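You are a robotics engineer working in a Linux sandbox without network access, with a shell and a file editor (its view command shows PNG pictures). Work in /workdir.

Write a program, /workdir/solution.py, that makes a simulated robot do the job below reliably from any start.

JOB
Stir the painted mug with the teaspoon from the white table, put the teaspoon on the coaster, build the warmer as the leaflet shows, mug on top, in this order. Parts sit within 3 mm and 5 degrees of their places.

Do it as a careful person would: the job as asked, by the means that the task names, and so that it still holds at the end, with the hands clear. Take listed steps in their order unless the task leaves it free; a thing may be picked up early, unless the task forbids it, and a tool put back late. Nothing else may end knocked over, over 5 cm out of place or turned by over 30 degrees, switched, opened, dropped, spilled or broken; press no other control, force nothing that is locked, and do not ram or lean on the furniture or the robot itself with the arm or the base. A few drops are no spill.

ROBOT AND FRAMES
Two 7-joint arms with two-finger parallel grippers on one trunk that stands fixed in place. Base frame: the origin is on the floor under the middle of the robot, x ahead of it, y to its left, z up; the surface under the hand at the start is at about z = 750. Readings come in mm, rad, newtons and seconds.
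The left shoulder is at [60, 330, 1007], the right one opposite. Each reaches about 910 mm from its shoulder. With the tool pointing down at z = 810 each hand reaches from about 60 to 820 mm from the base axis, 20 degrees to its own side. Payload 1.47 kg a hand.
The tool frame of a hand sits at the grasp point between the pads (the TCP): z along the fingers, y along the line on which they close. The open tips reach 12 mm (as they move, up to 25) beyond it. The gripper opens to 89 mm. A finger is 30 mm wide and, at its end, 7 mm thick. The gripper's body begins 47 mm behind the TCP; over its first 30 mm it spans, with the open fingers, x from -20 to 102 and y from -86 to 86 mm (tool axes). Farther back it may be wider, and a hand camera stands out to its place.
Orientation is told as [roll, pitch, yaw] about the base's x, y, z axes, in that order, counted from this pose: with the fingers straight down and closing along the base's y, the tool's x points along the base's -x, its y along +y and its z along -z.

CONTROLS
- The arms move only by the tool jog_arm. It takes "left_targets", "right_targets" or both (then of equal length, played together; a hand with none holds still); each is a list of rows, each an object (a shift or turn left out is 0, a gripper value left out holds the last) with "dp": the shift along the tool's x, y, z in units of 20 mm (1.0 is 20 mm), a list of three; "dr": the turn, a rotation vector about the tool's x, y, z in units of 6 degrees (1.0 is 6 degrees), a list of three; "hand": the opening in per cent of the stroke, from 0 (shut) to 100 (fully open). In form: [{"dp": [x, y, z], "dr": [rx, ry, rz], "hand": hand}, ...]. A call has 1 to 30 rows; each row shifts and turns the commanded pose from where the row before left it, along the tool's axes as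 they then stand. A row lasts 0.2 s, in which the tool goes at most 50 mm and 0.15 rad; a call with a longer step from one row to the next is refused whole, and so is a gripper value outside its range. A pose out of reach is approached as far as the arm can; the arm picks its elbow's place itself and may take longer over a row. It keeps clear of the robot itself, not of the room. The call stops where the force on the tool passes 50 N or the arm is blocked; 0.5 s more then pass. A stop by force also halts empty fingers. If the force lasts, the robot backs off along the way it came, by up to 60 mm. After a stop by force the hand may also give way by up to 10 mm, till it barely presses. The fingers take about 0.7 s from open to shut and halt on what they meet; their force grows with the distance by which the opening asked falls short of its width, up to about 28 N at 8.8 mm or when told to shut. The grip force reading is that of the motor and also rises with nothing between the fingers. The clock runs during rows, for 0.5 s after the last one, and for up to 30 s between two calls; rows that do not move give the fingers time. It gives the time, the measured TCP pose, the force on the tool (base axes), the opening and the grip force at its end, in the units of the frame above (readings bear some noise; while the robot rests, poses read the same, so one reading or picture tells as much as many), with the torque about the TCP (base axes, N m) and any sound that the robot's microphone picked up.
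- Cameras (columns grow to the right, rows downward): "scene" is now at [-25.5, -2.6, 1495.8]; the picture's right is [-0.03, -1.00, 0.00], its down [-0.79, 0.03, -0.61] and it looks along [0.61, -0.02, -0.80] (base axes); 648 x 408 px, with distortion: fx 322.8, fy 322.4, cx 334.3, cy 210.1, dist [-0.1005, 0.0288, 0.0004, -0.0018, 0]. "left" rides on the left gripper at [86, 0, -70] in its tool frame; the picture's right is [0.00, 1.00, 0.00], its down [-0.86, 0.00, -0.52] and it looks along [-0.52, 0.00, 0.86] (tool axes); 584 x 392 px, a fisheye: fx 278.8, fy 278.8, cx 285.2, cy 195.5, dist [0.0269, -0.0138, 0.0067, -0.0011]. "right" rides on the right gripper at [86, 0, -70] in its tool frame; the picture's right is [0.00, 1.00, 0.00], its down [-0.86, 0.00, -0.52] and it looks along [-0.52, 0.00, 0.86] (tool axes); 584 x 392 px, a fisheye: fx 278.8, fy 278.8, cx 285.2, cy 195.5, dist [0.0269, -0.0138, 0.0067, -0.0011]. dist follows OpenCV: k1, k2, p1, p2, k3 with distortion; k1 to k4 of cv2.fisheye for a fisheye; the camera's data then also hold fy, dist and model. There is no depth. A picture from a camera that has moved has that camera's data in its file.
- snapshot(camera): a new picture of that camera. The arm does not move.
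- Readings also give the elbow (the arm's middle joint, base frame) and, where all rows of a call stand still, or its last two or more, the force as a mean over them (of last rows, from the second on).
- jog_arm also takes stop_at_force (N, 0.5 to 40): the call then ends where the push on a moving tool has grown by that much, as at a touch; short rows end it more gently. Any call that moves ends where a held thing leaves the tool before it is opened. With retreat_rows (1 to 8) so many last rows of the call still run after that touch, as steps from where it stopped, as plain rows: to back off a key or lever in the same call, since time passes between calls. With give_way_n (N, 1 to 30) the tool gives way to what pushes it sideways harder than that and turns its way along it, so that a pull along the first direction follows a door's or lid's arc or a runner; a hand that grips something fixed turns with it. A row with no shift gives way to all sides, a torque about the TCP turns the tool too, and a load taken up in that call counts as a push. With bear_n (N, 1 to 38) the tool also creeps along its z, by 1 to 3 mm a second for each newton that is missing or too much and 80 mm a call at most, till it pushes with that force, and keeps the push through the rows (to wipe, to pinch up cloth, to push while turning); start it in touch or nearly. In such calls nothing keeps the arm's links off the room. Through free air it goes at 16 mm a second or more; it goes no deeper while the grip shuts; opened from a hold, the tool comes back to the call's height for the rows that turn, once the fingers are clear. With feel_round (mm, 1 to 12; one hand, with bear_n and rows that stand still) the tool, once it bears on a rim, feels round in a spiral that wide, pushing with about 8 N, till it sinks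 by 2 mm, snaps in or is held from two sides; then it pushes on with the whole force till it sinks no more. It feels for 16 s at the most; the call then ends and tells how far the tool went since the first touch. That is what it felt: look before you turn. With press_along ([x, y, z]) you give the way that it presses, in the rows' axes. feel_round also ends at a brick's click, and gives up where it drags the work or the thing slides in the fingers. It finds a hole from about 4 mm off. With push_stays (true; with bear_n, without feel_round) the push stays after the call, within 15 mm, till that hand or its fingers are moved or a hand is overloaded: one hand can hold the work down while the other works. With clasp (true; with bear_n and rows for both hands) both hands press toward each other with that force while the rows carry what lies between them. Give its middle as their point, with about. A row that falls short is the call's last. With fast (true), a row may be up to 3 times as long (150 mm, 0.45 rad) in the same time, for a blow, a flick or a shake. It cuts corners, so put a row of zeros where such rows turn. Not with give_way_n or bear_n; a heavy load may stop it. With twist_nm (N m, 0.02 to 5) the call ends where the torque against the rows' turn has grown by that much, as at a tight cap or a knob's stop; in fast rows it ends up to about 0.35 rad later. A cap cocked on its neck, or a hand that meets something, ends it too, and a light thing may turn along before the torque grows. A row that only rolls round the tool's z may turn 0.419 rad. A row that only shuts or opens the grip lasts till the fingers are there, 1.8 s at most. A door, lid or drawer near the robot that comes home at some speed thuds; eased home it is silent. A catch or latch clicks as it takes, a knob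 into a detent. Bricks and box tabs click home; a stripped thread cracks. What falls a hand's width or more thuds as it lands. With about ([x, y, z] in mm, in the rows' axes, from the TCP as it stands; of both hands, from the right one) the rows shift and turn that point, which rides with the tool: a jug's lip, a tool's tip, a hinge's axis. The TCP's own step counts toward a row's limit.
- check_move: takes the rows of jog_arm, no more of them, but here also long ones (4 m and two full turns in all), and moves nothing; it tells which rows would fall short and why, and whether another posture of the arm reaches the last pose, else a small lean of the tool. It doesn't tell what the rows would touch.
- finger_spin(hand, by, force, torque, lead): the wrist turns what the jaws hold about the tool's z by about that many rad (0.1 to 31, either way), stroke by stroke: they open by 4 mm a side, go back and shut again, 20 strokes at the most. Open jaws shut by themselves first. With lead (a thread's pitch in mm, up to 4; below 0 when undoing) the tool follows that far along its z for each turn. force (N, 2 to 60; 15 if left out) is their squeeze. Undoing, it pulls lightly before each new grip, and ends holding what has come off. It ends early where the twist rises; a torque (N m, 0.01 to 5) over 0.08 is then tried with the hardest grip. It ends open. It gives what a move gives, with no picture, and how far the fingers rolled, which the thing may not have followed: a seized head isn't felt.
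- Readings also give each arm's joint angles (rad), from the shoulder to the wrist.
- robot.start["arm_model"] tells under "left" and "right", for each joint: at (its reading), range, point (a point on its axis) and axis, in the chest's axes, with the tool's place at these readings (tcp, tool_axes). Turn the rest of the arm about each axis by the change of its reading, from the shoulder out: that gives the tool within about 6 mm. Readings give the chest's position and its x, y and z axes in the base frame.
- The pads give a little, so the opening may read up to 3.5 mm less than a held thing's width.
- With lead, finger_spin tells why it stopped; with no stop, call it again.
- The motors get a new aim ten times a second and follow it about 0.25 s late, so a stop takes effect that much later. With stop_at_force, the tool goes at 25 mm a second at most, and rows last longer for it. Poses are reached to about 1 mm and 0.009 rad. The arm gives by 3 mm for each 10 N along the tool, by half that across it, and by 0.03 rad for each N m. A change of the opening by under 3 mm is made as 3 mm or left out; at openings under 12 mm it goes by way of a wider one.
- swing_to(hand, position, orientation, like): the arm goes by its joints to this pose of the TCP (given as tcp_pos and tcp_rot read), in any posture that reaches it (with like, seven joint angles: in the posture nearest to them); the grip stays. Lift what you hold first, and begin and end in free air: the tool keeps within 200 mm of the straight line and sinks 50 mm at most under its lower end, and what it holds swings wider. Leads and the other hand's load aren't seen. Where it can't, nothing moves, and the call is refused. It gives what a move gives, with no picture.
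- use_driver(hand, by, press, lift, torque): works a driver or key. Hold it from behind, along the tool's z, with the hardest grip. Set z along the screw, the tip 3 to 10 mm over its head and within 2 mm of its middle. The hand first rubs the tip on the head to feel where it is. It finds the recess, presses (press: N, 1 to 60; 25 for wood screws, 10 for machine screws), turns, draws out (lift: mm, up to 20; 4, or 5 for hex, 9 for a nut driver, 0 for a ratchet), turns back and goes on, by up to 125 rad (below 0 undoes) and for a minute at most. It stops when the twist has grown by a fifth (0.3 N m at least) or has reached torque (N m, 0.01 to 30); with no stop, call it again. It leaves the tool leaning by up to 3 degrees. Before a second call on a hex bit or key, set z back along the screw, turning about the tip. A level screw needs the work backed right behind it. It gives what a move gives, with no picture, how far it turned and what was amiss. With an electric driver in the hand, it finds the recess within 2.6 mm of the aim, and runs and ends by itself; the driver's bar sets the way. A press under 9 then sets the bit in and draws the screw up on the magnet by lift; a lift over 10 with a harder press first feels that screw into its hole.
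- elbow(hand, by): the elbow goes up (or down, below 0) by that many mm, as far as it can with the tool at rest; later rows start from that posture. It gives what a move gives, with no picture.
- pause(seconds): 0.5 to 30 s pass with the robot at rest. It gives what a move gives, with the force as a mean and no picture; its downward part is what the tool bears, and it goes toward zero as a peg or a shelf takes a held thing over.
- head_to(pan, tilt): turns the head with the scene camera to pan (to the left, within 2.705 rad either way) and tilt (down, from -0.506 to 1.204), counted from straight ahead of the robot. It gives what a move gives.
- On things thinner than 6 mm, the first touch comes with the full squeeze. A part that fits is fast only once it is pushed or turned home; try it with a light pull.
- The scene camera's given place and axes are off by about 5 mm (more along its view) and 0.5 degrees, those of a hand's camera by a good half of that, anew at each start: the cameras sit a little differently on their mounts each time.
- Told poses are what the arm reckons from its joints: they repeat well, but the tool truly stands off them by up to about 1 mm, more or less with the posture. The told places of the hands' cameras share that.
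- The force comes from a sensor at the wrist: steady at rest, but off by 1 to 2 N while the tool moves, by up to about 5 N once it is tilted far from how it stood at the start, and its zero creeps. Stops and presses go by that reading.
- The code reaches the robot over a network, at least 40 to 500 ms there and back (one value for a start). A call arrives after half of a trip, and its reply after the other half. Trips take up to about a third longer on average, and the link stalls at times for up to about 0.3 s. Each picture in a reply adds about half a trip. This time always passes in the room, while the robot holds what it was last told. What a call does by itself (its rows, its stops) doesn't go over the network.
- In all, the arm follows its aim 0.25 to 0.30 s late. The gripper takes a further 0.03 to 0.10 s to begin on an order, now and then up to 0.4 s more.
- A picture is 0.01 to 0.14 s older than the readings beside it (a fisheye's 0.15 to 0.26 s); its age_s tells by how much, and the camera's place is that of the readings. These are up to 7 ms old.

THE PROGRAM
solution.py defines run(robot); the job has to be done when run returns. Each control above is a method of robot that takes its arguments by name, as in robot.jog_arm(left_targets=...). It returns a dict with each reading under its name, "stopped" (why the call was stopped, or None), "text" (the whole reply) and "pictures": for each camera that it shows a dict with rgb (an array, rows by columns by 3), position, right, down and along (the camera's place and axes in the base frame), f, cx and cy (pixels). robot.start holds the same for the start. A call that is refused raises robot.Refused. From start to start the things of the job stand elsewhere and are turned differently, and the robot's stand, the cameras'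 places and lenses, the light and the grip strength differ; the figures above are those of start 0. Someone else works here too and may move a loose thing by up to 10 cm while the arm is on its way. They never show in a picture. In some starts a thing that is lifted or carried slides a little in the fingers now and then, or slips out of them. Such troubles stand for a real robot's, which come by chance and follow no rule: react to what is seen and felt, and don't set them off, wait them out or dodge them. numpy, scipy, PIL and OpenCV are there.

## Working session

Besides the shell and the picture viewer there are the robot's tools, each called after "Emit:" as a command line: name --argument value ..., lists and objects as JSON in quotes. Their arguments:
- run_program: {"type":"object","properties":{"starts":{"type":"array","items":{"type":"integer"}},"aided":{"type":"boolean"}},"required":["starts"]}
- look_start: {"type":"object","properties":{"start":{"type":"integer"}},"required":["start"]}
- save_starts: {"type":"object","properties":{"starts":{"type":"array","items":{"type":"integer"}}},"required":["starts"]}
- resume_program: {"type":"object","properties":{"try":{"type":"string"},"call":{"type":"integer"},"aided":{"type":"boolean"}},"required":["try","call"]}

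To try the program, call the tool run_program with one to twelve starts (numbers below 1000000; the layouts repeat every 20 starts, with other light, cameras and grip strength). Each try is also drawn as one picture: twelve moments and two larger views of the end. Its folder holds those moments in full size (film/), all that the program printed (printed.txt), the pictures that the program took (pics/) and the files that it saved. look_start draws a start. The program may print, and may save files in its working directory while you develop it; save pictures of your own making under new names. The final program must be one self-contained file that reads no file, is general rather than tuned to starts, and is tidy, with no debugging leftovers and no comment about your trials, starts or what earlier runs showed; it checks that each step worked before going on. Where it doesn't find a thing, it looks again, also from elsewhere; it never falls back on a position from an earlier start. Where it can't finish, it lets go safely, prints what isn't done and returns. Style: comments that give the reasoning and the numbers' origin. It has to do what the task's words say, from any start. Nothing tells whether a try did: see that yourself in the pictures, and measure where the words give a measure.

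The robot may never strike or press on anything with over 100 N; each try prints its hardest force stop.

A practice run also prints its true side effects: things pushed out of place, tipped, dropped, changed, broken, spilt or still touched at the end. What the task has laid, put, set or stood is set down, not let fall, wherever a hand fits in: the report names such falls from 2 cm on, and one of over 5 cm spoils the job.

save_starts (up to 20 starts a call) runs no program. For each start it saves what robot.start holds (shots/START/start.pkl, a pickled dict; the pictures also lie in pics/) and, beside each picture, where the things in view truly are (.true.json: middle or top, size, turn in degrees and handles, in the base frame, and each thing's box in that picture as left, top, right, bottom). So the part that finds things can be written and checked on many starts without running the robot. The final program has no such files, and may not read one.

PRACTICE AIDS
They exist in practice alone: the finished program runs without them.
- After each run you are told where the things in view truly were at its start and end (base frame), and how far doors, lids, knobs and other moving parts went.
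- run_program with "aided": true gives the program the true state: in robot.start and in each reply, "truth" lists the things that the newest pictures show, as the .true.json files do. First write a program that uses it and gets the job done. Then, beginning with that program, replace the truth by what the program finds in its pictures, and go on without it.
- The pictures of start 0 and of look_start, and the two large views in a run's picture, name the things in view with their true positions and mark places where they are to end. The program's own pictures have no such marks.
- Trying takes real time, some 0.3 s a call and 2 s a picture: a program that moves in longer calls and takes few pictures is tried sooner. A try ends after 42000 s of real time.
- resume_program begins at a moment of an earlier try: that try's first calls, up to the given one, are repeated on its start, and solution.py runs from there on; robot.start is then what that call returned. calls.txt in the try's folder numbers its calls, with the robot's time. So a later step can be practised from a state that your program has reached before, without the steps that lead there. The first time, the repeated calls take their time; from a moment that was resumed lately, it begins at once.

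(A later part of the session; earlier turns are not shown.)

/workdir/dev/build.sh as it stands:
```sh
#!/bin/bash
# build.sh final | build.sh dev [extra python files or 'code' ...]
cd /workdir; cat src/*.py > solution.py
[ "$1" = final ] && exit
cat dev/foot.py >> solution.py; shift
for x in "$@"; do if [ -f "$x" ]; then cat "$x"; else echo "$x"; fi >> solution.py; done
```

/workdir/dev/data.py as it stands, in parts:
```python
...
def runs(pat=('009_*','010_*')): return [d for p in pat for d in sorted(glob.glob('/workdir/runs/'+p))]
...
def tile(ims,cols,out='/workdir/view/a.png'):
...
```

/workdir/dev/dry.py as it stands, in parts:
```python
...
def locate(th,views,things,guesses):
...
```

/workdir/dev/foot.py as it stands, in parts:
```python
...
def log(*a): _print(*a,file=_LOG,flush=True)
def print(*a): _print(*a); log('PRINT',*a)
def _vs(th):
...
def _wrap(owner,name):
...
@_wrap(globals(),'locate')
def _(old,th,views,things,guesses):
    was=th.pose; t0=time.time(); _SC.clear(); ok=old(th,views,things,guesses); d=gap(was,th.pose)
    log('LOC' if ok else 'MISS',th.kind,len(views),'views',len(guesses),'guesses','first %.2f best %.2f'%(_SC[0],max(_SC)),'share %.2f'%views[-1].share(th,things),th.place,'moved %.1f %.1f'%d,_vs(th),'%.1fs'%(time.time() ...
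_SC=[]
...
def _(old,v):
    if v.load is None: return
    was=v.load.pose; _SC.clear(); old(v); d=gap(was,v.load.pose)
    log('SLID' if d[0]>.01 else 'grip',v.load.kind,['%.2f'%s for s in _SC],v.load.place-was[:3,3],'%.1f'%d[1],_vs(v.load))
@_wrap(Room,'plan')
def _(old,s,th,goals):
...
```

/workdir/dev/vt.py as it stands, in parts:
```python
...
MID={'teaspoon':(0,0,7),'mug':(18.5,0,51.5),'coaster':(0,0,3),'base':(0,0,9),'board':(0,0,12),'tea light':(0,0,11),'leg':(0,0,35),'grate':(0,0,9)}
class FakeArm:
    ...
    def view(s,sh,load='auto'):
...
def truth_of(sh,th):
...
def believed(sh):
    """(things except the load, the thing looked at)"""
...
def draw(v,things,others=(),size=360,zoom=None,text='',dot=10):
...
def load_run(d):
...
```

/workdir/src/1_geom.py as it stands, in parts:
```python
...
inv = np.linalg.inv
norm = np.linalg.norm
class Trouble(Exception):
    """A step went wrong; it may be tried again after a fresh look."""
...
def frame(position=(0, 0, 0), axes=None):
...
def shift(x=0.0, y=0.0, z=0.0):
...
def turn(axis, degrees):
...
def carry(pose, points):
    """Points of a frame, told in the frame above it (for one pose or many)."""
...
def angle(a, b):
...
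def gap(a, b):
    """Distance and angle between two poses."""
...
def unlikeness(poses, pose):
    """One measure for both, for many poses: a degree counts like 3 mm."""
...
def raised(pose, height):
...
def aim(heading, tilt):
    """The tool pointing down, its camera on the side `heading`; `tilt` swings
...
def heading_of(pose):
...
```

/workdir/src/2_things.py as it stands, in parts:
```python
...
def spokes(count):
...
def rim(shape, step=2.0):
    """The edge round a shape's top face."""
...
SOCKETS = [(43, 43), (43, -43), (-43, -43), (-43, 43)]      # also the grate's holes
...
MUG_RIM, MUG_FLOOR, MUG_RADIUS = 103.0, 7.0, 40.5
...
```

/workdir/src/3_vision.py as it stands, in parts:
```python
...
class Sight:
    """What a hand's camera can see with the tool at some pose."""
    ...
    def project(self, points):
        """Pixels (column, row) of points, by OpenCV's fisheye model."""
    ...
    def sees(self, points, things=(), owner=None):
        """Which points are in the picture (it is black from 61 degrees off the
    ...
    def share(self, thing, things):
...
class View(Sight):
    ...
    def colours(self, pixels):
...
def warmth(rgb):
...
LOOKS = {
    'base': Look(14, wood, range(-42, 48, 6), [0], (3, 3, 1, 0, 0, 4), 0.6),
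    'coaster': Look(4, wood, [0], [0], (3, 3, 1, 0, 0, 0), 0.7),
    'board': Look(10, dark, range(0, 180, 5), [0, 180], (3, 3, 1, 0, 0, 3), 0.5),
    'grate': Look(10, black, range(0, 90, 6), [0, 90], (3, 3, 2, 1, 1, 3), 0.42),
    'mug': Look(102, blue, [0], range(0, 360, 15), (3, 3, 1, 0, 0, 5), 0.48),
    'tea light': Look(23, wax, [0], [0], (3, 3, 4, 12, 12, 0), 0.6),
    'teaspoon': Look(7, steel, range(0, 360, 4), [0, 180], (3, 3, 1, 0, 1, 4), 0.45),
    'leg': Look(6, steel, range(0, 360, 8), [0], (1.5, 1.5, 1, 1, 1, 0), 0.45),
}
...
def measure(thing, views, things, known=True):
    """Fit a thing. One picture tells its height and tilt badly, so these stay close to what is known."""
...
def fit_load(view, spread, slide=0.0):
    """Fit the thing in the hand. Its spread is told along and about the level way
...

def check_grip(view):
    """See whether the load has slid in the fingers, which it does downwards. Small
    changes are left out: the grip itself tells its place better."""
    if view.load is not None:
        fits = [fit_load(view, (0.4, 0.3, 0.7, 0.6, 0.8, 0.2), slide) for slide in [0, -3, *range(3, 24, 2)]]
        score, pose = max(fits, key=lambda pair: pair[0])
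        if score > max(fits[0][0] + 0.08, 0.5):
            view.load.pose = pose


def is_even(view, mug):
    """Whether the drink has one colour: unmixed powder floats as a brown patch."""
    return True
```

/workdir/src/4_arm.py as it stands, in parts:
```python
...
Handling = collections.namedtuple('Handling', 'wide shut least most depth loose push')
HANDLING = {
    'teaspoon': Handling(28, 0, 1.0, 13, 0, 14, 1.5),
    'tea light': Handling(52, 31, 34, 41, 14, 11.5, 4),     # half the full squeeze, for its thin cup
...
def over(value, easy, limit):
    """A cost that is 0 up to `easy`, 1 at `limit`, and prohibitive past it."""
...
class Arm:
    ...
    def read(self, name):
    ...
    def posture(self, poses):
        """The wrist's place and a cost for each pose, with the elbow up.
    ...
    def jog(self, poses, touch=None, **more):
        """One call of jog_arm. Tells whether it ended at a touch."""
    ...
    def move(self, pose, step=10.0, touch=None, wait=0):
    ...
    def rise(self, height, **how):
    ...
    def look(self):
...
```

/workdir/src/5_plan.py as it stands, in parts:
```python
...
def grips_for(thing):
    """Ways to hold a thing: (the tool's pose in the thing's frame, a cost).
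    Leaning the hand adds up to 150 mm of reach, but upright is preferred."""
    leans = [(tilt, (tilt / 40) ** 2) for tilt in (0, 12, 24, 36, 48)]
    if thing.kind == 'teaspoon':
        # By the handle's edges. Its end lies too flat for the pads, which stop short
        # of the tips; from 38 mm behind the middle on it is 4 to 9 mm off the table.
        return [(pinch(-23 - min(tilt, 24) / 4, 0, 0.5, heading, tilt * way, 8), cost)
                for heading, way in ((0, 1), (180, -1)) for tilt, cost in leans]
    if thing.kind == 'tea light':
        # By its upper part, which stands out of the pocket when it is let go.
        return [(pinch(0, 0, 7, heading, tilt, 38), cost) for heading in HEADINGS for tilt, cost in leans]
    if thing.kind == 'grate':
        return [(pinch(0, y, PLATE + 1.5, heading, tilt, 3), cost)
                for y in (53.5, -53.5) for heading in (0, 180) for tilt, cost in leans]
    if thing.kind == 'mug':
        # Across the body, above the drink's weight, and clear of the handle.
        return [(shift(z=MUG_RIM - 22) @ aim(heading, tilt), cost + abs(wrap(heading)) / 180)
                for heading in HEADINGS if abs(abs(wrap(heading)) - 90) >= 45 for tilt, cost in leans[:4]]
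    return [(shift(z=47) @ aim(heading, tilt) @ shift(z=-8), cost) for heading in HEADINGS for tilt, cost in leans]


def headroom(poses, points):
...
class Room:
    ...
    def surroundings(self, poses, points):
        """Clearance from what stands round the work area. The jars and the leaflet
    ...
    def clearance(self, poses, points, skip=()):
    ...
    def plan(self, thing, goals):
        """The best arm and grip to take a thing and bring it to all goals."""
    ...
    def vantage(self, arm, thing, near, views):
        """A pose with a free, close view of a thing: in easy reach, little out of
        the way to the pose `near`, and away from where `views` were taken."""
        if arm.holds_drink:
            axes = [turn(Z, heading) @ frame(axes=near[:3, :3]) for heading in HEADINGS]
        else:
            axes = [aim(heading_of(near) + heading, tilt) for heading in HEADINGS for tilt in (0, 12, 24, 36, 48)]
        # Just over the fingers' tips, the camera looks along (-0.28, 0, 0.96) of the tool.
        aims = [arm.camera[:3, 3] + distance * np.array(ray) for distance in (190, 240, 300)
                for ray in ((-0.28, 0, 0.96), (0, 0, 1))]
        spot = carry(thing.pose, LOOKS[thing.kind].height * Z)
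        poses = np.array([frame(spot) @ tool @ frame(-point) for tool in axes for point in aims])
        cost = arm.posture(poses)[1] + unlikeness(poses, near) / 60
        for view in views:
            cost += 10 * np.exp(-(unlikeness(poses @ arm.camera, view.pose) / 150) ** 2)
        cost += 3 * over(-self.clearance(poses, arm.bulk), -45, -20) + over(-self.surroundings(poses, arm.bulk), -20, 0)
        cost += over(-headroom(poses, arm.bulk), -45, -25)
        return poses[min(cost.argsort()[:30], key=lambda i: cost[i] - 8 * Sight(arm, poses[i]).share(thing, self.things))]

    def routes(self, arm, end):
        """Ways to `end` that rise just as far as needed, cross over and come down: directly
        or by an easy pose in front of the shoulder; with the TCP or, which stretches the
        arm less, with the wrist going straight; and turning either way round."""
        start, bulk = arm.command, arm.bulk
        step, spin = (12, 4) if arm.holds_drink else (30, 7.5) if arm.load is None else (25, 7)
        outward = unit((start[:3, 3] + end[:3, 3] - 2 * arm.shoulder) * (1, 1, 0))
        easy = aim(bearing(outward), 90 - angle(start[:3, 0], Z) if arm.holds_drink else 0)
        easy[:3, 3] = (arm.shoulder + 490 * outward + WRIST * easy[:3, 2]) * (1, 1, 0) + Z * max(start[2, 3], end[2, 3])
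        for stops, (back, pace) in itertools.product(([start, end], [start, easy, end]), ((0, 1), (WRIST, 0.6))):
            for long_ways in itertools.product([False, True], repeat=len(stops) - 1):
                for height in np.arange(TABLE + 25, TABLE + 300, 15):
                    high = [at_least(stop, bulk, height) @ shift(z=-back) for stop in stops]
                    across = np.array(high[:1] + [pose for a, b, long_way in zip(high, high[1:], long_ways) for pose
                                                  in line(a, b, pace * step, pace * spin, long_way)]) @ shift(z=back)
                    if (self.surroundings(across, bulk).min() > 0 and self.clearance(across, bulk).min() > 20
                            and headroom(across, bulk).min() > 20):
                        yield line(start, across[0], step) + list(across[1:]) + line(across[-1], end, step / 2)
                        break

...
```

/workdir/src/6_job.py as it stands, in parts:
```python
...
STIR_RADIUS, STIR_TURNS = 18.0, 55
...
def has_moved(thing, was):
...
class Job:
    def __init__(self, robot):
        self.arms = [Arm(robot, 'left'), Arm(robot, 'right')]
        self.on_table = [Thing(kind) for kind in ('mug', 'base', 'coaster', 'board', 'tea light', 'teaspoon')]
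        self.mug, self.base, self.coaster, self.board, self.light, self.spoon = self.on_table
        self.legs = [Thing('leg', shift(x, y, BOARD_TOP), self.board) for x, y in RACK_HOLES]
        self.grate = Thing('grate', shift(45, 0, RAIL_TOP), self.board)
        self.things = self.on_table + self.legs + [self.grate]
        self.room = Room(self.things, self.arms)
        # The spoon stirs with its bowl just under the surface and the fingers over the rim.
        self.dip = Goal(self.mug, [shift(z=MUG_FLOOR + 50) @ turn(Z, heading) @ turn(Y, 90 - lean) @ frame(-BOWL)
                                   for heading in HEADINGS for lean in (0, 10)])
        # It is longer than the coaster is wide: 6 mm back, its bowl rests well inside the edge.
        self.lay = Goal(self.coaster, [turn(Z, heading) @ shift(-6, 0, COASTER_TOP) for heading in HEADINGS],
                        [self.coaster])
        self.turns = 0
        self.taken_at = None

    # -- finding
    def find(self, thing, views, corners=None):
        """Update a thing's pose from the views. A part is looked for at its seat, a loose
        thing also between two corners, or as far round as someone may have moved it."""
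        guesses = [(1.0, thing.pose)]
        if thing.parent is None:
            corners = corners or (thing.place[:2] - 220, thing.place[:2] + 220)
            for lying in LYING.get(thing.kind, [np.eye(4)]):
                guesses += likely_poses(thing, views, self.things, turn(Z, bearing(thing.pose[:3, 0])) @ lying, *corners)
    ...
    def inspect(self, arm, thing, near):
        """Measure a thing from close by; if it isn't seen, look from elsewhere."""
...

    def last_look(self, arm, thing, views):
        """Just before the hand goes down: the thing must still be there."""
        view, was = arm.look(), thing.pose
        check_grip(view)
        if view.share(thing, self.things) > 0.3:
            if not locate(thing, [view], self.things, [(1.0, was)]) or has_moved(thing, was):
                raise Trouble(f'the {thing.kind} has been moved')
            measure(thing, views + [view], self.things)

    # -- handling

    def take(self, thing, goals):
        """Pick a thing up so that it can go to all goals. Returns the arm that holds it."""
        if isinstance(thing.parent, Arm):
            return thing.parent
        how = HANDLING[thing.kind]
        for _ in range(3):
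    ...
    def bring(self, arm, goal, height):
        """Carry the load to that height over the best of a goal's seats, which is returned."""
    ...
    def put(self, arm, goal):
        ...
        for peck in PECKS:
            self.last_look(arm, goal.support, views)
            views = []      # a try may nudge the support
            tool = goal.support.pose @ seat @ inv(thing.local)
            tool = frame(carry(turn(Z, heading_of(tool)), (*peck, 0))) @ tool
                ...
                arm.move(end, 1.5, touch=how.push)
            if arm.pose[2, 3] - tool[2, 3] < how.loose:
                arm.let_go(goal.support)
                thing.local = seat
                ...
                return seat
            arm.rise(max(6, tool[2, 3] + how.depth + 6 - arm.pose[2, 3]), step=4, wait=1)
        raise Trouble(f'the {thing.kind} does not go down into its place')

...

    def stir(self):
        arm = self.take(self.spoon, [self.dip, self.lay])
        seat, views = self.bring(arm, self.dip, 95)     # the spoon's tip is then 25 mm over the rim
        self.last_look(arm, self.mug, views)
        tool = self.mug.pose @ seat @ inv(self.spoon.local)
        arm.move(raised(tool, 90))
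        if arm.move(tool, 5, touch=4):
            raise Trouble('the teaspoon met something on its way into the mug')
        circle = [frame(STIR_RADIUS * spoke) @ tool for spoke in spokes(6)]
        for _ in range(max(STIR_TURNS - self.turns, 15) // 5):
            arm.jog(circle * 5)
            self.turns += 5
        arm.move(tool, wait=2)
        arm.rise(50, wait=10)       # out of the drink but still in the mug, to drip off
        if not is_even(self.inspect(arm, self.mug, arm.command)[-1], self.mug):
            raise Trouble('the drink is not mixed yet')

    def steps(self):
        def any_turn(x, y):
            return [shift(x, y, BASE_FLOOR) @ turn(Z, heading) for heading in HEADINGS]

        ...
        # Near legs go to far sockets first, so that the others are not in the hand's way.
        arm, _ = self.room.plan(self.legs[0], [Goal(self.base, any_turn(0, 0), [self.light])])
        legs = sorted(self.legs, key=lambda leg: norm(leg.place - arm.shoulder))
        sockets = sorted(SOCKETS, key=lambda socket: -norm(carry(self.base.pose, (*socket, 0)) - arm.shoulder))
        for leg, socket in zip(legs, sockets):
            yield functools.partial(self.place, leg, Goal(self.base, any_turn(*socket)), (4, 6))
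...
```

View /workdir/view/a.png

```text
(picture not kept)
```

```bash
cd /workdir; cat > /tmp/e4.py <<'E'
exec(open('/workdir/dev/vt.py').read())
R=collections.defaultdict(list); ims=[]
for d in runs(['013_*']):
    sh,arms=load_run(d); cnt=collections.Counter()
    for s in sh:
        if s['tag']=='survey' or s['tag'][0]!='last_look' or 'put' not in s['tag'] or s['load'][0] not in sys.argv[1:]: continue
        t=round((90-angle(s['tool'][:3,0],Z))/12)*12; k=s['load'][0]; key=(k,t,s['side'],tuple((s['tool'][:2,3]/30).round())); cnt[key]+=1
        if cnt[key] not in(1,2,4,7): continue
        T,b=believed(s); v=arms[s['side']].view(s); th=v.load; tb,tr=truth_of(s,b),truth_of(s,th)
        if tb is None or tr is None: continue
        measure(b,[v],T); eb=carry(b.pose,MID[b.kind])-tb.centre; H=turn(Z,-heading_of(s['tool']))
        er=lambda:carry(H,carry(th.pose,MID[k])-tr.centre-eb)
        th.pose=raised(th.pose,-er()[2]); e0=er(); P=th.pose
        sc,th.pose=fit_load(v,(1.2,.4,.3,1,2,0)); e=er(); df=carry(H,th.place-P[:3,3])
        R[k,t].append((sc,*e0[:2],*e[:2],*df[:2],gap(P,th.pose)[1]))
        if cnt[key]==2 or k!='leg' and cnt[key]==1: ims.append(draw(v,[th],size=200,dot=5,text='%d %.2f %s'%(t,sc,df[:2].round(1))))
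for k in sorted(R):
    r=np.array(R[k]); rms=lambda x:np.sqrt((x**2).mean(0)); print(k,len(r),'score',np.percentile(r[:,0],[0,50]),'before',rms(r[:,1:3]),'after',rms(r[:,3:5]),'mean',r[:,3:5].mean(0),'foot change',r[:,5:7].mean(0),rms(r[:,5:8]))
tile(ims[:28],7)
E
python3 /tmp/e4.py leg 'tea light' grate mug
```

```text
('grate', 12) 1 score [0.76 0.76] before [0.66 0.42] after [0.25 0.38] mean [ 0.25 -0.38] foot change [ 0.91 -0.08] [0.91 0.08 0.75]
('leg', 0) 6 score [0.6  0.65] before [2.28 0.93] after [0.65 0.65] mean [-0.11 -0.64] foot change [-2.5   0.53] [3.07 0.59 1.36]
('leg', 12) 12 score [0.66 0.71] before [1.03 0.63] after [0.87 0.44] mean [ 0.09 -0.23] foot change [0.63 0.11] [2.9  0.46 3.18]
('leg', 24) 5 score [0.69 0.74] before [1.27 0.91] after [0.73 0.77] mean [ 0.36 -0.55] foot change [-0.64  0.14] [0.7  0.35 0.46]
('leg', 36) 5 score [0.69 0.76] before [0.53 0.43] after [0.47 0.26] mean [-0.23 -0.04] foot change [0.12 0.33] [0.47 0.36 0.32]
('leg', 48) 14 score [0.51 0.62] before [1.93 0.58] after [0.83 0.5 ] mean [0.27 0.23] foot change [-0.85  0.01] [1.17 0.07 0.78]
('mug', 12) 1 score [0.75 0.75] before [1.11 0.05] after [1.1  0.04] mean [ 1.1  -0.04] foot change [-0.09 -0.05] [0.09 0.05 0.1 ]
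('tea light', 12) 13 score [0.74 0.81] before [2.07 0.76] after [0.74 0.6 ] mean [ 0.27 -0.01] foot change [-1.63  0.13] [1.95 0.42 1.87]
('tea light', 24) 1 score [0.84 0.84] before [1.66 0.84] after [0.66 0.48] mean [ 0.66 -0.48] foot change [-1.2   0.45] [1.2  0.45 1.14]
```

View /workdir/view/a.png

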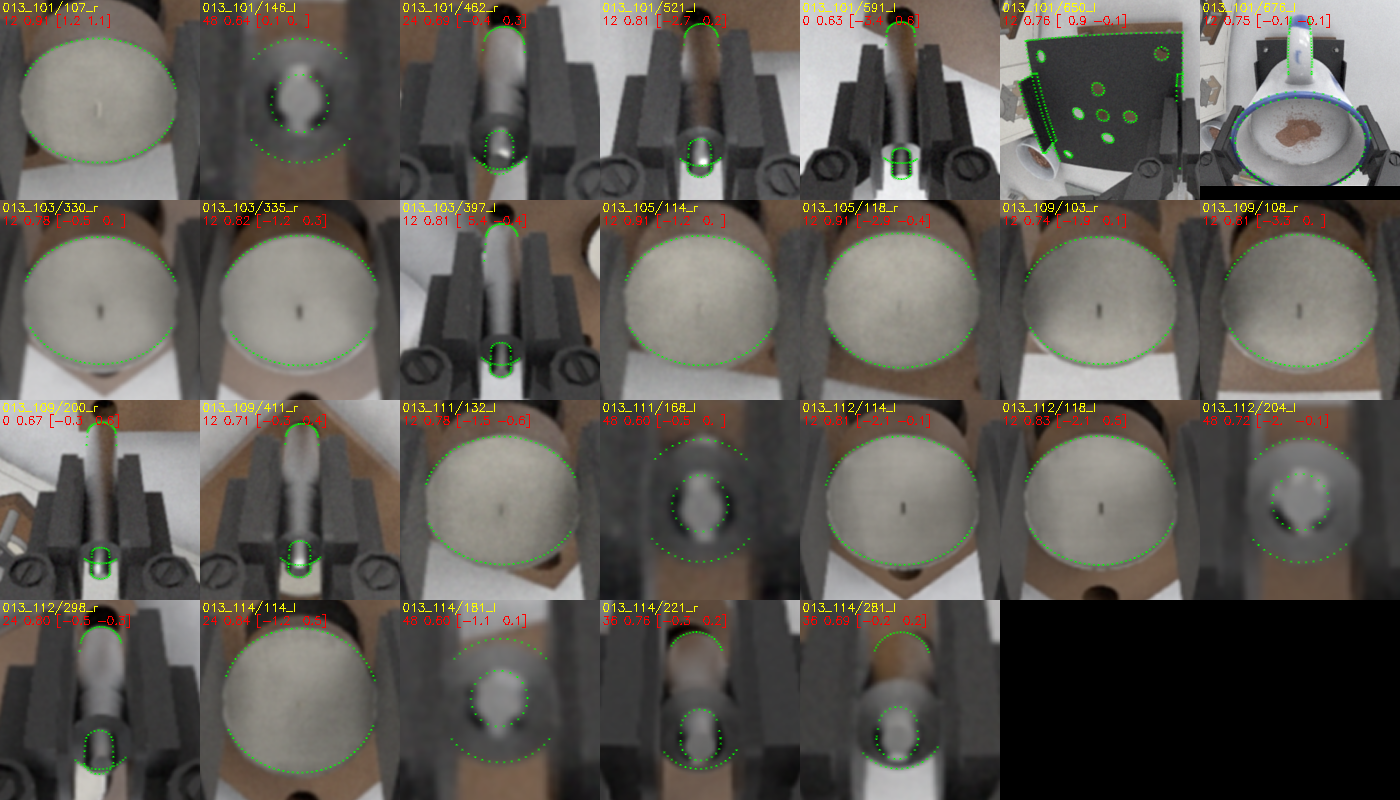

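```bash
cd /workdir && cat > dev/ed.py <<'E'
def sub(n,old,new):
    import glob
    p=glob.glob(f'/workdir/src/{n}_*.py')[0]; s=open(p).read(); assert s.count(old)==1,(s.count(old),old); open(p,'w').write(s.replace(old,new))
def between(n,a,b,new):
    import glob
    p=glob.glob(f'/workdir/src/{n}_*.py')[0]; s=open(p).read(); i=s.index(a); j=s.index(b,i+1) if b else len(s); open(p,'w').write(s[:i]+new+s[j:])
E
python3 - <<'E'
exec(open('/workdir/dev/ed.py').read())
sub(3,"(3, 3, 1, 0, 0, 5), 0.48)","(3, 3, 1, 0, 0, 5), 0.38)")
sub(3,"(1.5, 1.5, 1, 1, 1, 0), 0.45)","(1, 1, 0.7, 0.3, 0.3, 0), 0.48)")
between(3,'def check_grip(',None,'''def check_grip(view):
    """See whether the load has slid in the fingers, which it does downwards. The spoon and
    the tea light show that too badly, and are out of the fingers before it matters."""
    if view.load is not None and view.load.kind not in ('teaspoon', 'tea light'):
        fits = [fit_load(view, (0.4, 0.3, 0.7, 0.6, 0.8, 0.2), slide) for slide in [0, -3, *range(3, 24, 2)]]
        score, pose = max(fits, key=lambda pair: pair[0])
        if score > max(fits[0][0] + 0.08, 0.5):
            view.load.pose = pose


def is_even(view, mug):
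    """Whether the drink has one colour. Unmixed powder floats on it in brown
    patches, with a warmth of about 0.6; the surface lies 28 mm under the rim."""
    spots = carry(mug.pose, np.vstack([radius * spokes(3 * radius) for radius in range(1, 28, 2)]) + (MUG_RIM - 28) * Z)
    seen = view.sees(spots)
    shades = warmth(view.colours(view.project(spots)[None])[0])[seen]
    return seen.mean() > 0.5 and np.mean(shades > np.median(shades) + 0.12) < 0.02
''')
between(5,"        # Just over the fingers' tips","    def routes",'''        # Just over the fingers' tips, the camera looks along (-0.28, 0, 0.96) of the tool.
        aims = [arm.camera[:3, 3] + distance * np.array(ray) for distance in (190, 240, 300)
                for ray in ((-0.28, 0, 0.96), (0, 0, 1), (-0.28, 0.4, 0.87), (-0.28, -0.4, 0.87))[:4 if arm.load else 2]]
        spot = carry(thing.pose, LOOKS[thing.kind].height * Z)
        poses = np.array([frame(spot) @ tool @ frame(-point) for tool in axes for point in aims])
        cost = arm.posture(poses)[1] + unlikeness(poses, near) / 60
        for view in views:
            cost += 10 * np.exp(-(unlikeness(poses @ arm.camera, view.pose) / 150) ** 2)
        cost += 3 * over(-self.clearance(poses, arm.bulk), -45, -20) + over(-self.surroundings(poses, arm.bulk), -20, 0)
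        cost += over(-headroom(poses, arm.bulk), -45, -25)

        def worth(index):
            sight = Sight(arm, poses[index])
            return 8 * sight.share(thing, self.things) + 4 * sight.sees(spot + 15 * spokes(8)).mean() - cost[index]
        return poses[max(cost.argsort()[:40], key=worth)]

''')
sub(5,"""    return [(shift(z=47) @ aim(heading, tilt) @ shift(z=-8), cost) for heading in HEADINGS for tilt, cost in leans]
""","""    # At the steepest lean the camera is right over a leg and can't see its foot.
    return [(shift(z=47) @ aim(heading, tilt) @ shift(z=-8), cost + 3 * (tilt > 40))
            for heading in HEADINGS for tilt, cost in leans]
""")
sub(4,"Handling(28, 0, 1.0, 13, 0, 14, 1.5)","Handling(28, 0, 1.0, 13, 0, 14, 3)")
sub(6,"guesses = [(1.0, thing.pose)]","guesses = []")
sub(6,"        self.taken_at = None\n","        self.taken_at = None    # where the hand took what it holds\n        self.doubted = None     # the last place from which a thing seemed to have gone\n")
between(6,"    def last_look(","    # -- handling",'''    def last_look(self, arm, thing, views):
        """Just before the hand goes down: the thing must still be there. So close a view
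        may be poor, so it isn't held twice against a place that a good view confirms."""
        view, was = arm.look(), thing.pose
        check_grip(view)
        if view.share(thing, self.things) > 0.25:
            if locate(thing, [view], self.things) and not has_moved(thing, was):
                measure(thing, views + [view], self.things)
            else:
                thing.pose = was
                if self.doubted is None or has_moved(thing, self.doubted):
                    self.doubted = was
                    raise Trouble(f'the {thing.kind} seems to have been moved')
        return view

''')
sub(6,"""            self.last_look(arm, goal.support, views)
            views = []      # a try may nudge the support
""","""            # With the load and its seat measured in one picture, the camera's errors cancel.
            score, seen = fit_load(self.last_look(arm, goal.support, views), (1.2, 0.4, 0.3, 1, 2, 0))
            if score > 0.55 and thing is not self.spoon:
                thing.pose = seen
            views = []      # a try may nudge the support
""")
sub(6,"""            if arm.pose[2, 3] - tool[2, 3] < how.loose:
""","""            short = arm.pose[2, 3] - tool[2, 3]
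            if short < how.loose:
""")
sub(6,"""            arm.rise(max(6, tool[2, 3] + how.depth + 6 - arm.pose[2, 3]), step=4, wait=1)
""","""            if how.depth:       # it stands on the seat's rim, which tells its height in the fingers
                thing.pose = raised(thing.pose, how.depth - short)
            arm.rise(5 + max(0, how.depth - short), step=5, wait=1)
""")
between(6,"    def stir(self):","    def steps(self):",'''    def stir(self):
        arm = self.take(self.spoon, [self.dip, self.lay])
        while self.turns < 2 * STIR_TURNS:
            seat, views = self.bring(arm, self.dip, 95)     # the spoon's tip is then 25 mm over the rim
            self.last_look(arm, self.mug, views)
            tool = self.mug.pose @ seat @ inv(self.spoon.local)
            arm.move(raised(tool, 90))
            if arm.move(tool, 5, touch=4):
                raise Trouble('the teaspoon met something on its way into the mug')
            circle = [frame(STIR_RADIUS * spoke) @ tool for spoke in spokes(6)]
            for _ in range(max(STIR_TURNS - self.turns, 15) // 5):
                arm.jog(circle * 5)
                self.turns += 5
            arm.move(tool, wait=2)
            arm.rise(50, wait=10)       # out of the drink but still in the mug, to drip off
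            if is_even(self.inspect(arm, self.mug, arm.command)[-1], self.mug):
                return
        print(f'The drink does not look even, though it has had {self.turns} turns.')

''')
between(6,"        arm, _ = self.room.plan(self.legs[0]","        for leg, socket in zip",'''        shoulder = min((arm.shoulder for arm in self.arms), key=lambda at: norm(self.base.place + self.legs[0].place - 2 * at))
        legs = sorted(self.legs, key=lambda leg: norm(leg.place - shoulder))
        sockets = sorted(SOCKETS, key=lambda socket: -norm(carry(self.base.pose, (*socket, 0)) - shoulder))
''')
p='/workdir/dev/foot.py'; s=open(p).read()
s=s.replace("def _(old,th,views,things,guesses):","def _(old,th,views,things,guesses=()):")
s=s.replace("    if v.load is None: return\n","    if v.load is None or v.load.kind in('teaspoon','tea light'): return v.load and log('held',v.load.kind,_vs(v.load))\n").replace("['%.2f'%s for s in _SC]","'%.2f %.2f'%(_SC[0],max(_SC[1:]))")
s=s.replace("@_wrap(Room,'plan')","""@_wrap(globals(),'fit_load')
def _(old,v,spread,*a):
    sc,P=old(v,spread,*a)
    if not a: log('aim %.2f'%sc,carry(turn(Z,-heading_of(v.tool)),P[:3,3]-v.load.place),'%.1f'%gap(P,v.load.pose)[1])
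    return sc,P
_SHORT=False
@_wrap(globals(),'is_even')
def _(old,v,m): r=old(v,m); log('EVEN',r,_J[0].turns); return r or _SHORT
@_wrap(Room,'plan')""")
open(p,'w').write(s)
open('/workdir/dev/short.py','w').write("STIR_TURNS=1; _SHORT=True; spokes_=spokes; spokes=lambda n: spokes_(1 if n==6 else n)\n")
E
cat dev/dry.py | head -60; time python3 dev/dry.py 0 5 14 2>&1 | tail -20
```

```text
# dry run with a fake robot and true poses: planning only
import sys,pickle,json,glob,os,time
os.chdir('/tmp')
for f in sorted(glob.glob('/workdir/src/*.py')): exec(compile(open(f).read(),f,'exec'))
np.set_printoptions(precision=1,suppress=True,linewidth=200)
NAMES={'teaspoon':'teaspoon','mug':'painted mug','coaster':'coaster','base':'warmer base','board':'warmer board','tea light':'tea light'}
def true_pose(kind,t):
    c=np.array(t['centre']);yaw=t['yaw']+(90 if kind in('grate','board') else 0)
    return frame(c-Z*t['size'][2]/2)@turn(Z,yaw)@shift(-18.5 if kind=='mug' else 0)
class Fake:
    class Refused(Exception): pass
    def __init__(s,n):
        s.start=pickle.load(open(f'/workdir/shots/{n}/start.pkl','rb')); s.r=dict(s.start); s.t=0; s.notes=[]
        s.truth={}
        for f in glob.glob(f'/workdir/shots/{n}/**/*.true.json',recursive=True):
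            j=json.load(open(f))
            for t in (j if isinstance(j,list) else j['things']): s.truth[t['name']]=t
    def pose(s,side): return frame(s.r[side+'_tcp_pos'],Rotation.from_euler('xyz',s.r[side+'_tcp_rot']).as_matrix()@FINGERS_DOWN)
    def walk(s,k):
        side='left' if 'left_targets' in k else 'right'; P=s.pose(side); out=[]
        for r in k[side+'_targets']: P=P@frame(np.array(r['dp'])*20)@turn(np.array(r['dr']),6); out.append(P)
        return side,out,k[side+'_targets']
    def jog_arm(s,**k):
        side,out,rows=s.walk(k); P=out[-1]; assert len(rows)<=30 and all(norm(r['dp'])<2.5 and norm(r['dr'])<1.43 for r in rows)
        s.r[side+'_tcp_pos']=P[:3,3]; s.r[side+'_tcp_rot']=Rotation.from_matrix(P[:3,:3]@FINGERS_DOWN).as_euler('xyz'); s.t+=.2*len(rows)+.8
        if 'hand' in rows[0]:
            w=rows[0]['hand']*.89; f=sys._getframe(4)
            if f.f_code.co_name=='take' and abs(w-f.f_locals['how'].shut)<.1: w={'teaspoon':8,'tea light':37.4,'leg':12,'grate':3,'mug':80}[f.f_locals['thing'].kind]
            s.r[side+'_width']=w
        return dict(s.r,stopped=None)
    def check_move(s,**k):
        side,out,_=s.walk(k); c=J.arms[side=='right'].posture(np.array(out))[1].max()
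        if c>PROHIBITIVE: s.notes.append('x')
        if c>PROHIBITIVE and os.environ.get('V'):
            a=J.arms[side=='right']; cs=a.posture(np.array(out))[1]; d=lambda P:f"{P[:3,3].round()} h{wrap(heading_of(P)):.0f} t{90-angle(P[:3,0],Z):.0f}"
            o=over; L=[]; globals()['over']=lambda v,e,l:(L.append(round(float(v[0]))),o(v,e,l))[1]; a.posture(out[cs.argmax()][None]); globals()['over']=o
            print(side,a.load and a.load.kind,d(a.pose),'->',d(out[-1]),'| worst',d(out[cs.argmax()]),'j6,span,j5,j7,wx',[L[i] for i in(0,1,3,5,6)])
        return {'text':'fall short' if c>PROHIBITIVE else ''}
    def swing_to(s,hand,position,orientation,like=None):
        s.notes.append('SWING'); s.r[hand+'_tcp_pos']=position; s.r[hand+'_tcp_rot']=orientation; return dict(s.r)
    def snapshot(s,camera):
        a=J.arms[camera=='right']; C=a.pose@a.camera; s.t+=.4
        return {'pictures':{camera:dict(a.lens,position=C[:3,3],right=C[:3,0],down=C[:3,1],along=C[:3,2])}}
def locate(th,views,things,guesses):
    if th.place[2]<0: th.pose=true_pose(th.kind,R.truth[NAMES[th.kind]])
    elif sys._getframe(2).f_code.co_name!='find': R.notes.append('%s%d'%(th.kind[:3] if th.kind!='tea light' else 'lig',10*views[-1].share(th,things)))
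    return True
likely_poses=lambda *a:[]; check_grip=measure=lambda *a:1; is_even=lambda *a:True; Arm.calibrate=lambda *a:0
_i=Job.__init__
def init(s,r):
    global J; J=s; _i(s,r)
Job.__init__=init
for n in sys.argv[1:]:
    R=Fake(n); t0=time.time()
    if 'warmer board' not in R.truth: g=R.truth['warmer grate']; R.truth['warmer board']=dict(centre=carry(true_pose('grate',g),(-45,0,-4)),yaw=g['yaw'],size=[0,0,24])
    if not all(v in R.truth for v in NAMES.values()): print(n,'truth lacks',[v for v in NAMES.values() if v not in R.truth]); continue
    run(R); print(n,'sim %.0f cpu %.0f'%(R.t,time.time()-t0),*R.notes)
Traceback (most recent call last):
  File "/workdir/dev/dry.py", line 57, in <module>
    run(R); print(n,'sim %.0f cpu %.0f'%(R.t,time.time()-t0),*R.notes)
    ~~~^^^
  File "/workdir/src/6_job.py", line 264, in run
    job.persist(step)
    ~~~~~~~~~~~^^^^^^
  File "/workdir/src/6_job.py", line 233, in persist
    return step()
  File "/workdir/src/6_job.py", line 192, in stir
    arm = self.take(self.spoon, [self.dip, self.lay])
  File "/workdir/src/6_job.py", line 122, in take
    self.last_look(arm, thing, views)
    ~~~~~~~~~~~~~~^^^^^^^^^^^^^^^^^^^
  File "/workdir/src/6_job.py", line 98, in last_look
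    if locate(thing, [view], self.things) and not has_moved(thing, was):
       ~~~~~~^^^^^^^^^^^^^^^^^^^^^^^^^^^^
TypeError: locate() missing 1 required positional argument: 'guesses'
real	0m0.992s
user	0m1.097s
sys	0m0.100s
```

```bash
cd /workdir && sed -i 's/def locate(th,views,things,guesses):/def locate(th,views,things,guesses=()):/; s/is_even=lambda \*a:True;/fit_load=lambda *a:(0,0); is_even=lambda v,m:R.notes.append("E%d"%(10*v.sees(carry(m.pose,np.vstack([r*spokes(3*r) for r in range(1,28,2)])+75*Z)).mean())) or True;/' dev/dry.py && (python3 dev/dry.py 0 1 2 3 4 5 6 7 8 9 > /tmp/d1.txt 2>&1 & python3 dev/dry.py 10 11 12 13 14 15 16 17 18 19 > /tmp/d2.txt 2>&1; wait; cat /tmp/d1.txt /tmp/d2.txt | cut -c1-200)
cat > /tmp/e5.py <<'E'
exec(open('/workdir/dev/vt.py').read())
sh,arms=load_run('/workdir/runs/013_start101')
for s in sh:
    if s['name'][-5:] in('661_r','684_r'):
        T,t=believed(s); v=arms[s['side']].view(s); measure(t,[v],T); print(is_even(v,t))
E
python3 /tmp/e5.py
```

```text
0 sim 459 cpu 13 tea10 tea10 mug10 mug3 mug10 E10 coa10 coa6 tea10 lig10 lig10 bas10 bas7 lig10 leg10 leg6 bas8 bas4 leg7 leg7 leg7 bas7 bas2 leg10 leg10 leg7 bas6 bas3 leg10 leg10 leg7 bas5 bas5 leg1
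1 sim 463 cpu 13 tea10 tea10 mug10 mug10 E10 coa10 coa6 tea10 lig10 lig10 bas9 bas7 lig10 leg10 leg6 bas8 bas4 leg10 leg10 leg7 bas7 bas4 leg10 leg10 leg7 bas6 bas5 leg10 leg10 leg7 bas5 bas4 leg10 gr
2 sim 445 cpu 14 tea10 tea10 mug10 mug6 mug10 E10 coa10 coa6 tea10 lig10 lig10 bas10 bas6 lig10 leg10 leg7 bas8 bas5 leg10 leg10 leg7 bas7 bas5 leg10 leg10 leg7 bas6 bas4 leg10 leg10 leg7 bas5 bas4 le
3 sim 463 cpu 13 tea10 tea10 mug10 mug4 mug10 E10 coa10 coa6 tea10 lig10 lig10 bas9 bas7 lig10 leg10 leg7 bas8 leg6 leg10 leg6 bas7 bas4 leg10 leg10 leg7 bas5 bas5 leg10 leg10 leg6 bas5 bas3 leg10 gra
4 sim 418 cpu 14 tea10 tea10 mug10 mug3 mug10 E10 coa10 coa6 tea10 lig10 lig10 bas10 bas5 lig10 leg10 leg7 bas8 leg10 leg10 leg7 bas7 bas6 leg10 leg10 leg7 bas6 bas5 leg10 leg10 leg7 bas5 bas3 leg10 g
5 sim 429 cpu 14 tea10 tea10 mug10 mug4 mug10 E10 coa10 coa6 tea10 lig10 lig10 bas9 bas6 lig10 leg10 leg7 bas8 bas5 leg10 leg10 leg6 bas7 bas6 leg10 leg10 leg6 bas6 bas5 leg10 leg10 leg7 bas5 bas3 leg
6 sim 458 cpu 14 tea10 tea10 mug10 mug2 mug10 E10 coa10 coa7 tea10 lig10 lig10 bas10 bas6 lig10 leg10 leg7 bas8 bas8 leg7 leg10 leg7 bas7 leg10 leg10 leg7 bas6 bas5 leg10 leg10 leg7 bas5 bas4 leg10 gr
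7 sim 460 cpu 13 tea10 tea10 mug10 mug3 mug10 E10 coa10 coa6 tea10 lig10 lig10 bas10 bas7 lig10 leg10 leg7 bas8 leg10 leg10 leg6 bas7 bas3 leg10 leg10 leg7 bas6 bas3 leg10 leg10 leg6 bas5 bas3 leg10 g
8 sim 427 cpu 13 tea10 tea10 mug10 mug7 mug10 E10 coa10 coa6 tea10 lig10 lig10 bas10 bas7 lig10 leg10 leg6 bas8 bas4 leg10 leg10 leg7 bas7 bas5 leg10 leg10 leg7 bas6 bas3 leg10 leg10 leg7 bas5 bas4 le
9 sim 456 cpu 13 tea10 tea10 mug10 mug10 E10 coa10 coa7 tea10 lig10 lig10 bas9 bas7 lig10 leg10 leg7 bas8 bas7 leg7 leg10 leg7 bas7 bas5 leg10 leg10 leg7 bas6 bas4 leg10 leg10 leg7 bas5 bas3 leg10 gra
10 sim 442 cpu 13 tea10 tea10 mug10 mug10 E10 coa10 coa7 tea10 lig10 lig10 bas10 bas7 lig10 leg10 leg7 bas8 bas4 leg10 leg10 leg7 bas7 leg10 leg10 leg7 bas6 bas4 leg10 leg10 leg7 bas5 bas4 leg10 gra10
11 sim 439 cpu 13 tea10 tea10 mug10 mug10 E10 coa9 coa7 tea10 lig10 lig10 bas9 bas7 lig10 leg10 leg6 bas8 bas4 leg7 leg10 leg7 bas7 bas5 leg10 leg10 leg7 bas6 bas3 leg10 leg10 leg7 bas5 bas4 leg10 gra
12 sim 470 cpu 13 tea10 tea10 mug10 mug2 mug10 E10 coa10 coa6 tea10 lig10 lig10 bas10 bas7 lig10 leg10 leg7 bas8 bas4 leg7 leg7 leg7 bas7 bas2 leg10 leg10 leg7 bas6 bas4 leg10 leg10 leg7 bas5 bas4 leg
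13 sim 423 cpu 13 tea10 tea10 mug10 mug10 E10 coa10 coa7 tea10 lig10 lig10 bas10 bas5 lig10 leg10 leg7 bas8 leg10 leg10 leg6 bas7 bas5 leg10 leg10 leg6 bas6 bas3 leg10 leg10 leg7 bas5 bas3 leg10 gra10
14 sim 481 cpu 14 tea10 tea10 mug10 mug3 mug10 E10 coa10 coa6 tea10 lig10 lig10 bas10 bas8 lig10 leg10 leg7 bas8 leg7 leg7 leg7 bas7 bas3 leg10 leg10 leg7 bas6 bas3 leg7 leg10 leg7 bas5 bas3 leg10 gra
15 sim 462 cpu 14 tea10 tea10 mug10 mug3 mug10 E10 coa10 coa6 tea10 lig10 lig8 bas10 bas7 lig10 leg10 leg6 bas8 bas2 leg7 leg7 leg7 bas7 bas2 leg10 leg10 leg7 bas6 bas3 leg10 leg10 leg7 bas5 bas4 leg1
16 sim 472 cpu 13 tea10 tea10 mug10 mug10 E10 coa10 coa6 tea10 lig10 lig10 bas10 bas7 lig10 leg10 leg7 bas8 bas3 leg10 leg10 leg7 bas7 bas4 leg10 leg10 leg7 bas6 bas4 leg10 leg10 leg7 bas5 bas4 leg10 
17 sim 447 cpu 13 tea10 tea10 mug10 mug10 E10 coa10 coa7 tea10 lig10 lig10 bas9 bas6 lig10 leg10 leg6 bas8 bas4 leg7 leg7 leg7 bas7 bas2 leg10 leg10 leg7 bas6 bas5 leg10 leg10 leg7 bas5 bas3 leg10 gra
18 sim 446 cpu 13 tea10 tea10 mug10 mug10 E10 coa10 coa7 tea10 lig10 lig10 bas10 bas6 lig10 leg10 leg7 bas8 bas8 leg7 leg10 leg7 bas7 bas7 leg10 leg10 leg7 bas6 bas4 leg10 leg10 leg7 bas5 bas4 leg10 g
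19 sim 440 cpu 12 tea10 tea10 mug10 mug5 mug10 E10 coa10 coa6 tea10 lig10 lig10 bas10 bas7 lig10 leg10 leg7 bas8 bas4 leg10 leg10 leg7 bas7 bas7 leg10 leg10 leg7 bas6 bas4 leg10 leg10 leg7 bas5 bas4 l
```

```bash
cd /workdir && sed -i "s/s\['name'\]\[-5:\] in('661_r','684_r')/s['name'][-5:-2] in('661','684')/" /tmp/e5.py && python3 /tmp/e5.py; sed -i 's/if view.share(thing, self.things) > 0.25:/if view.share(thing, self.things) > 0.12:/' src/6_job.py
cat > dev/curve.py <<'E'
STIR_TURNS=26
@_wrap(globals(),'is_even')
def _(old,v,m): old(v,m); return _J[0].turns>=55
E
dev/build.sh dev dev/curve.py; python3 -c "import ast;ast.parse(open('solution.py').read())"
```

```text
False
False
```

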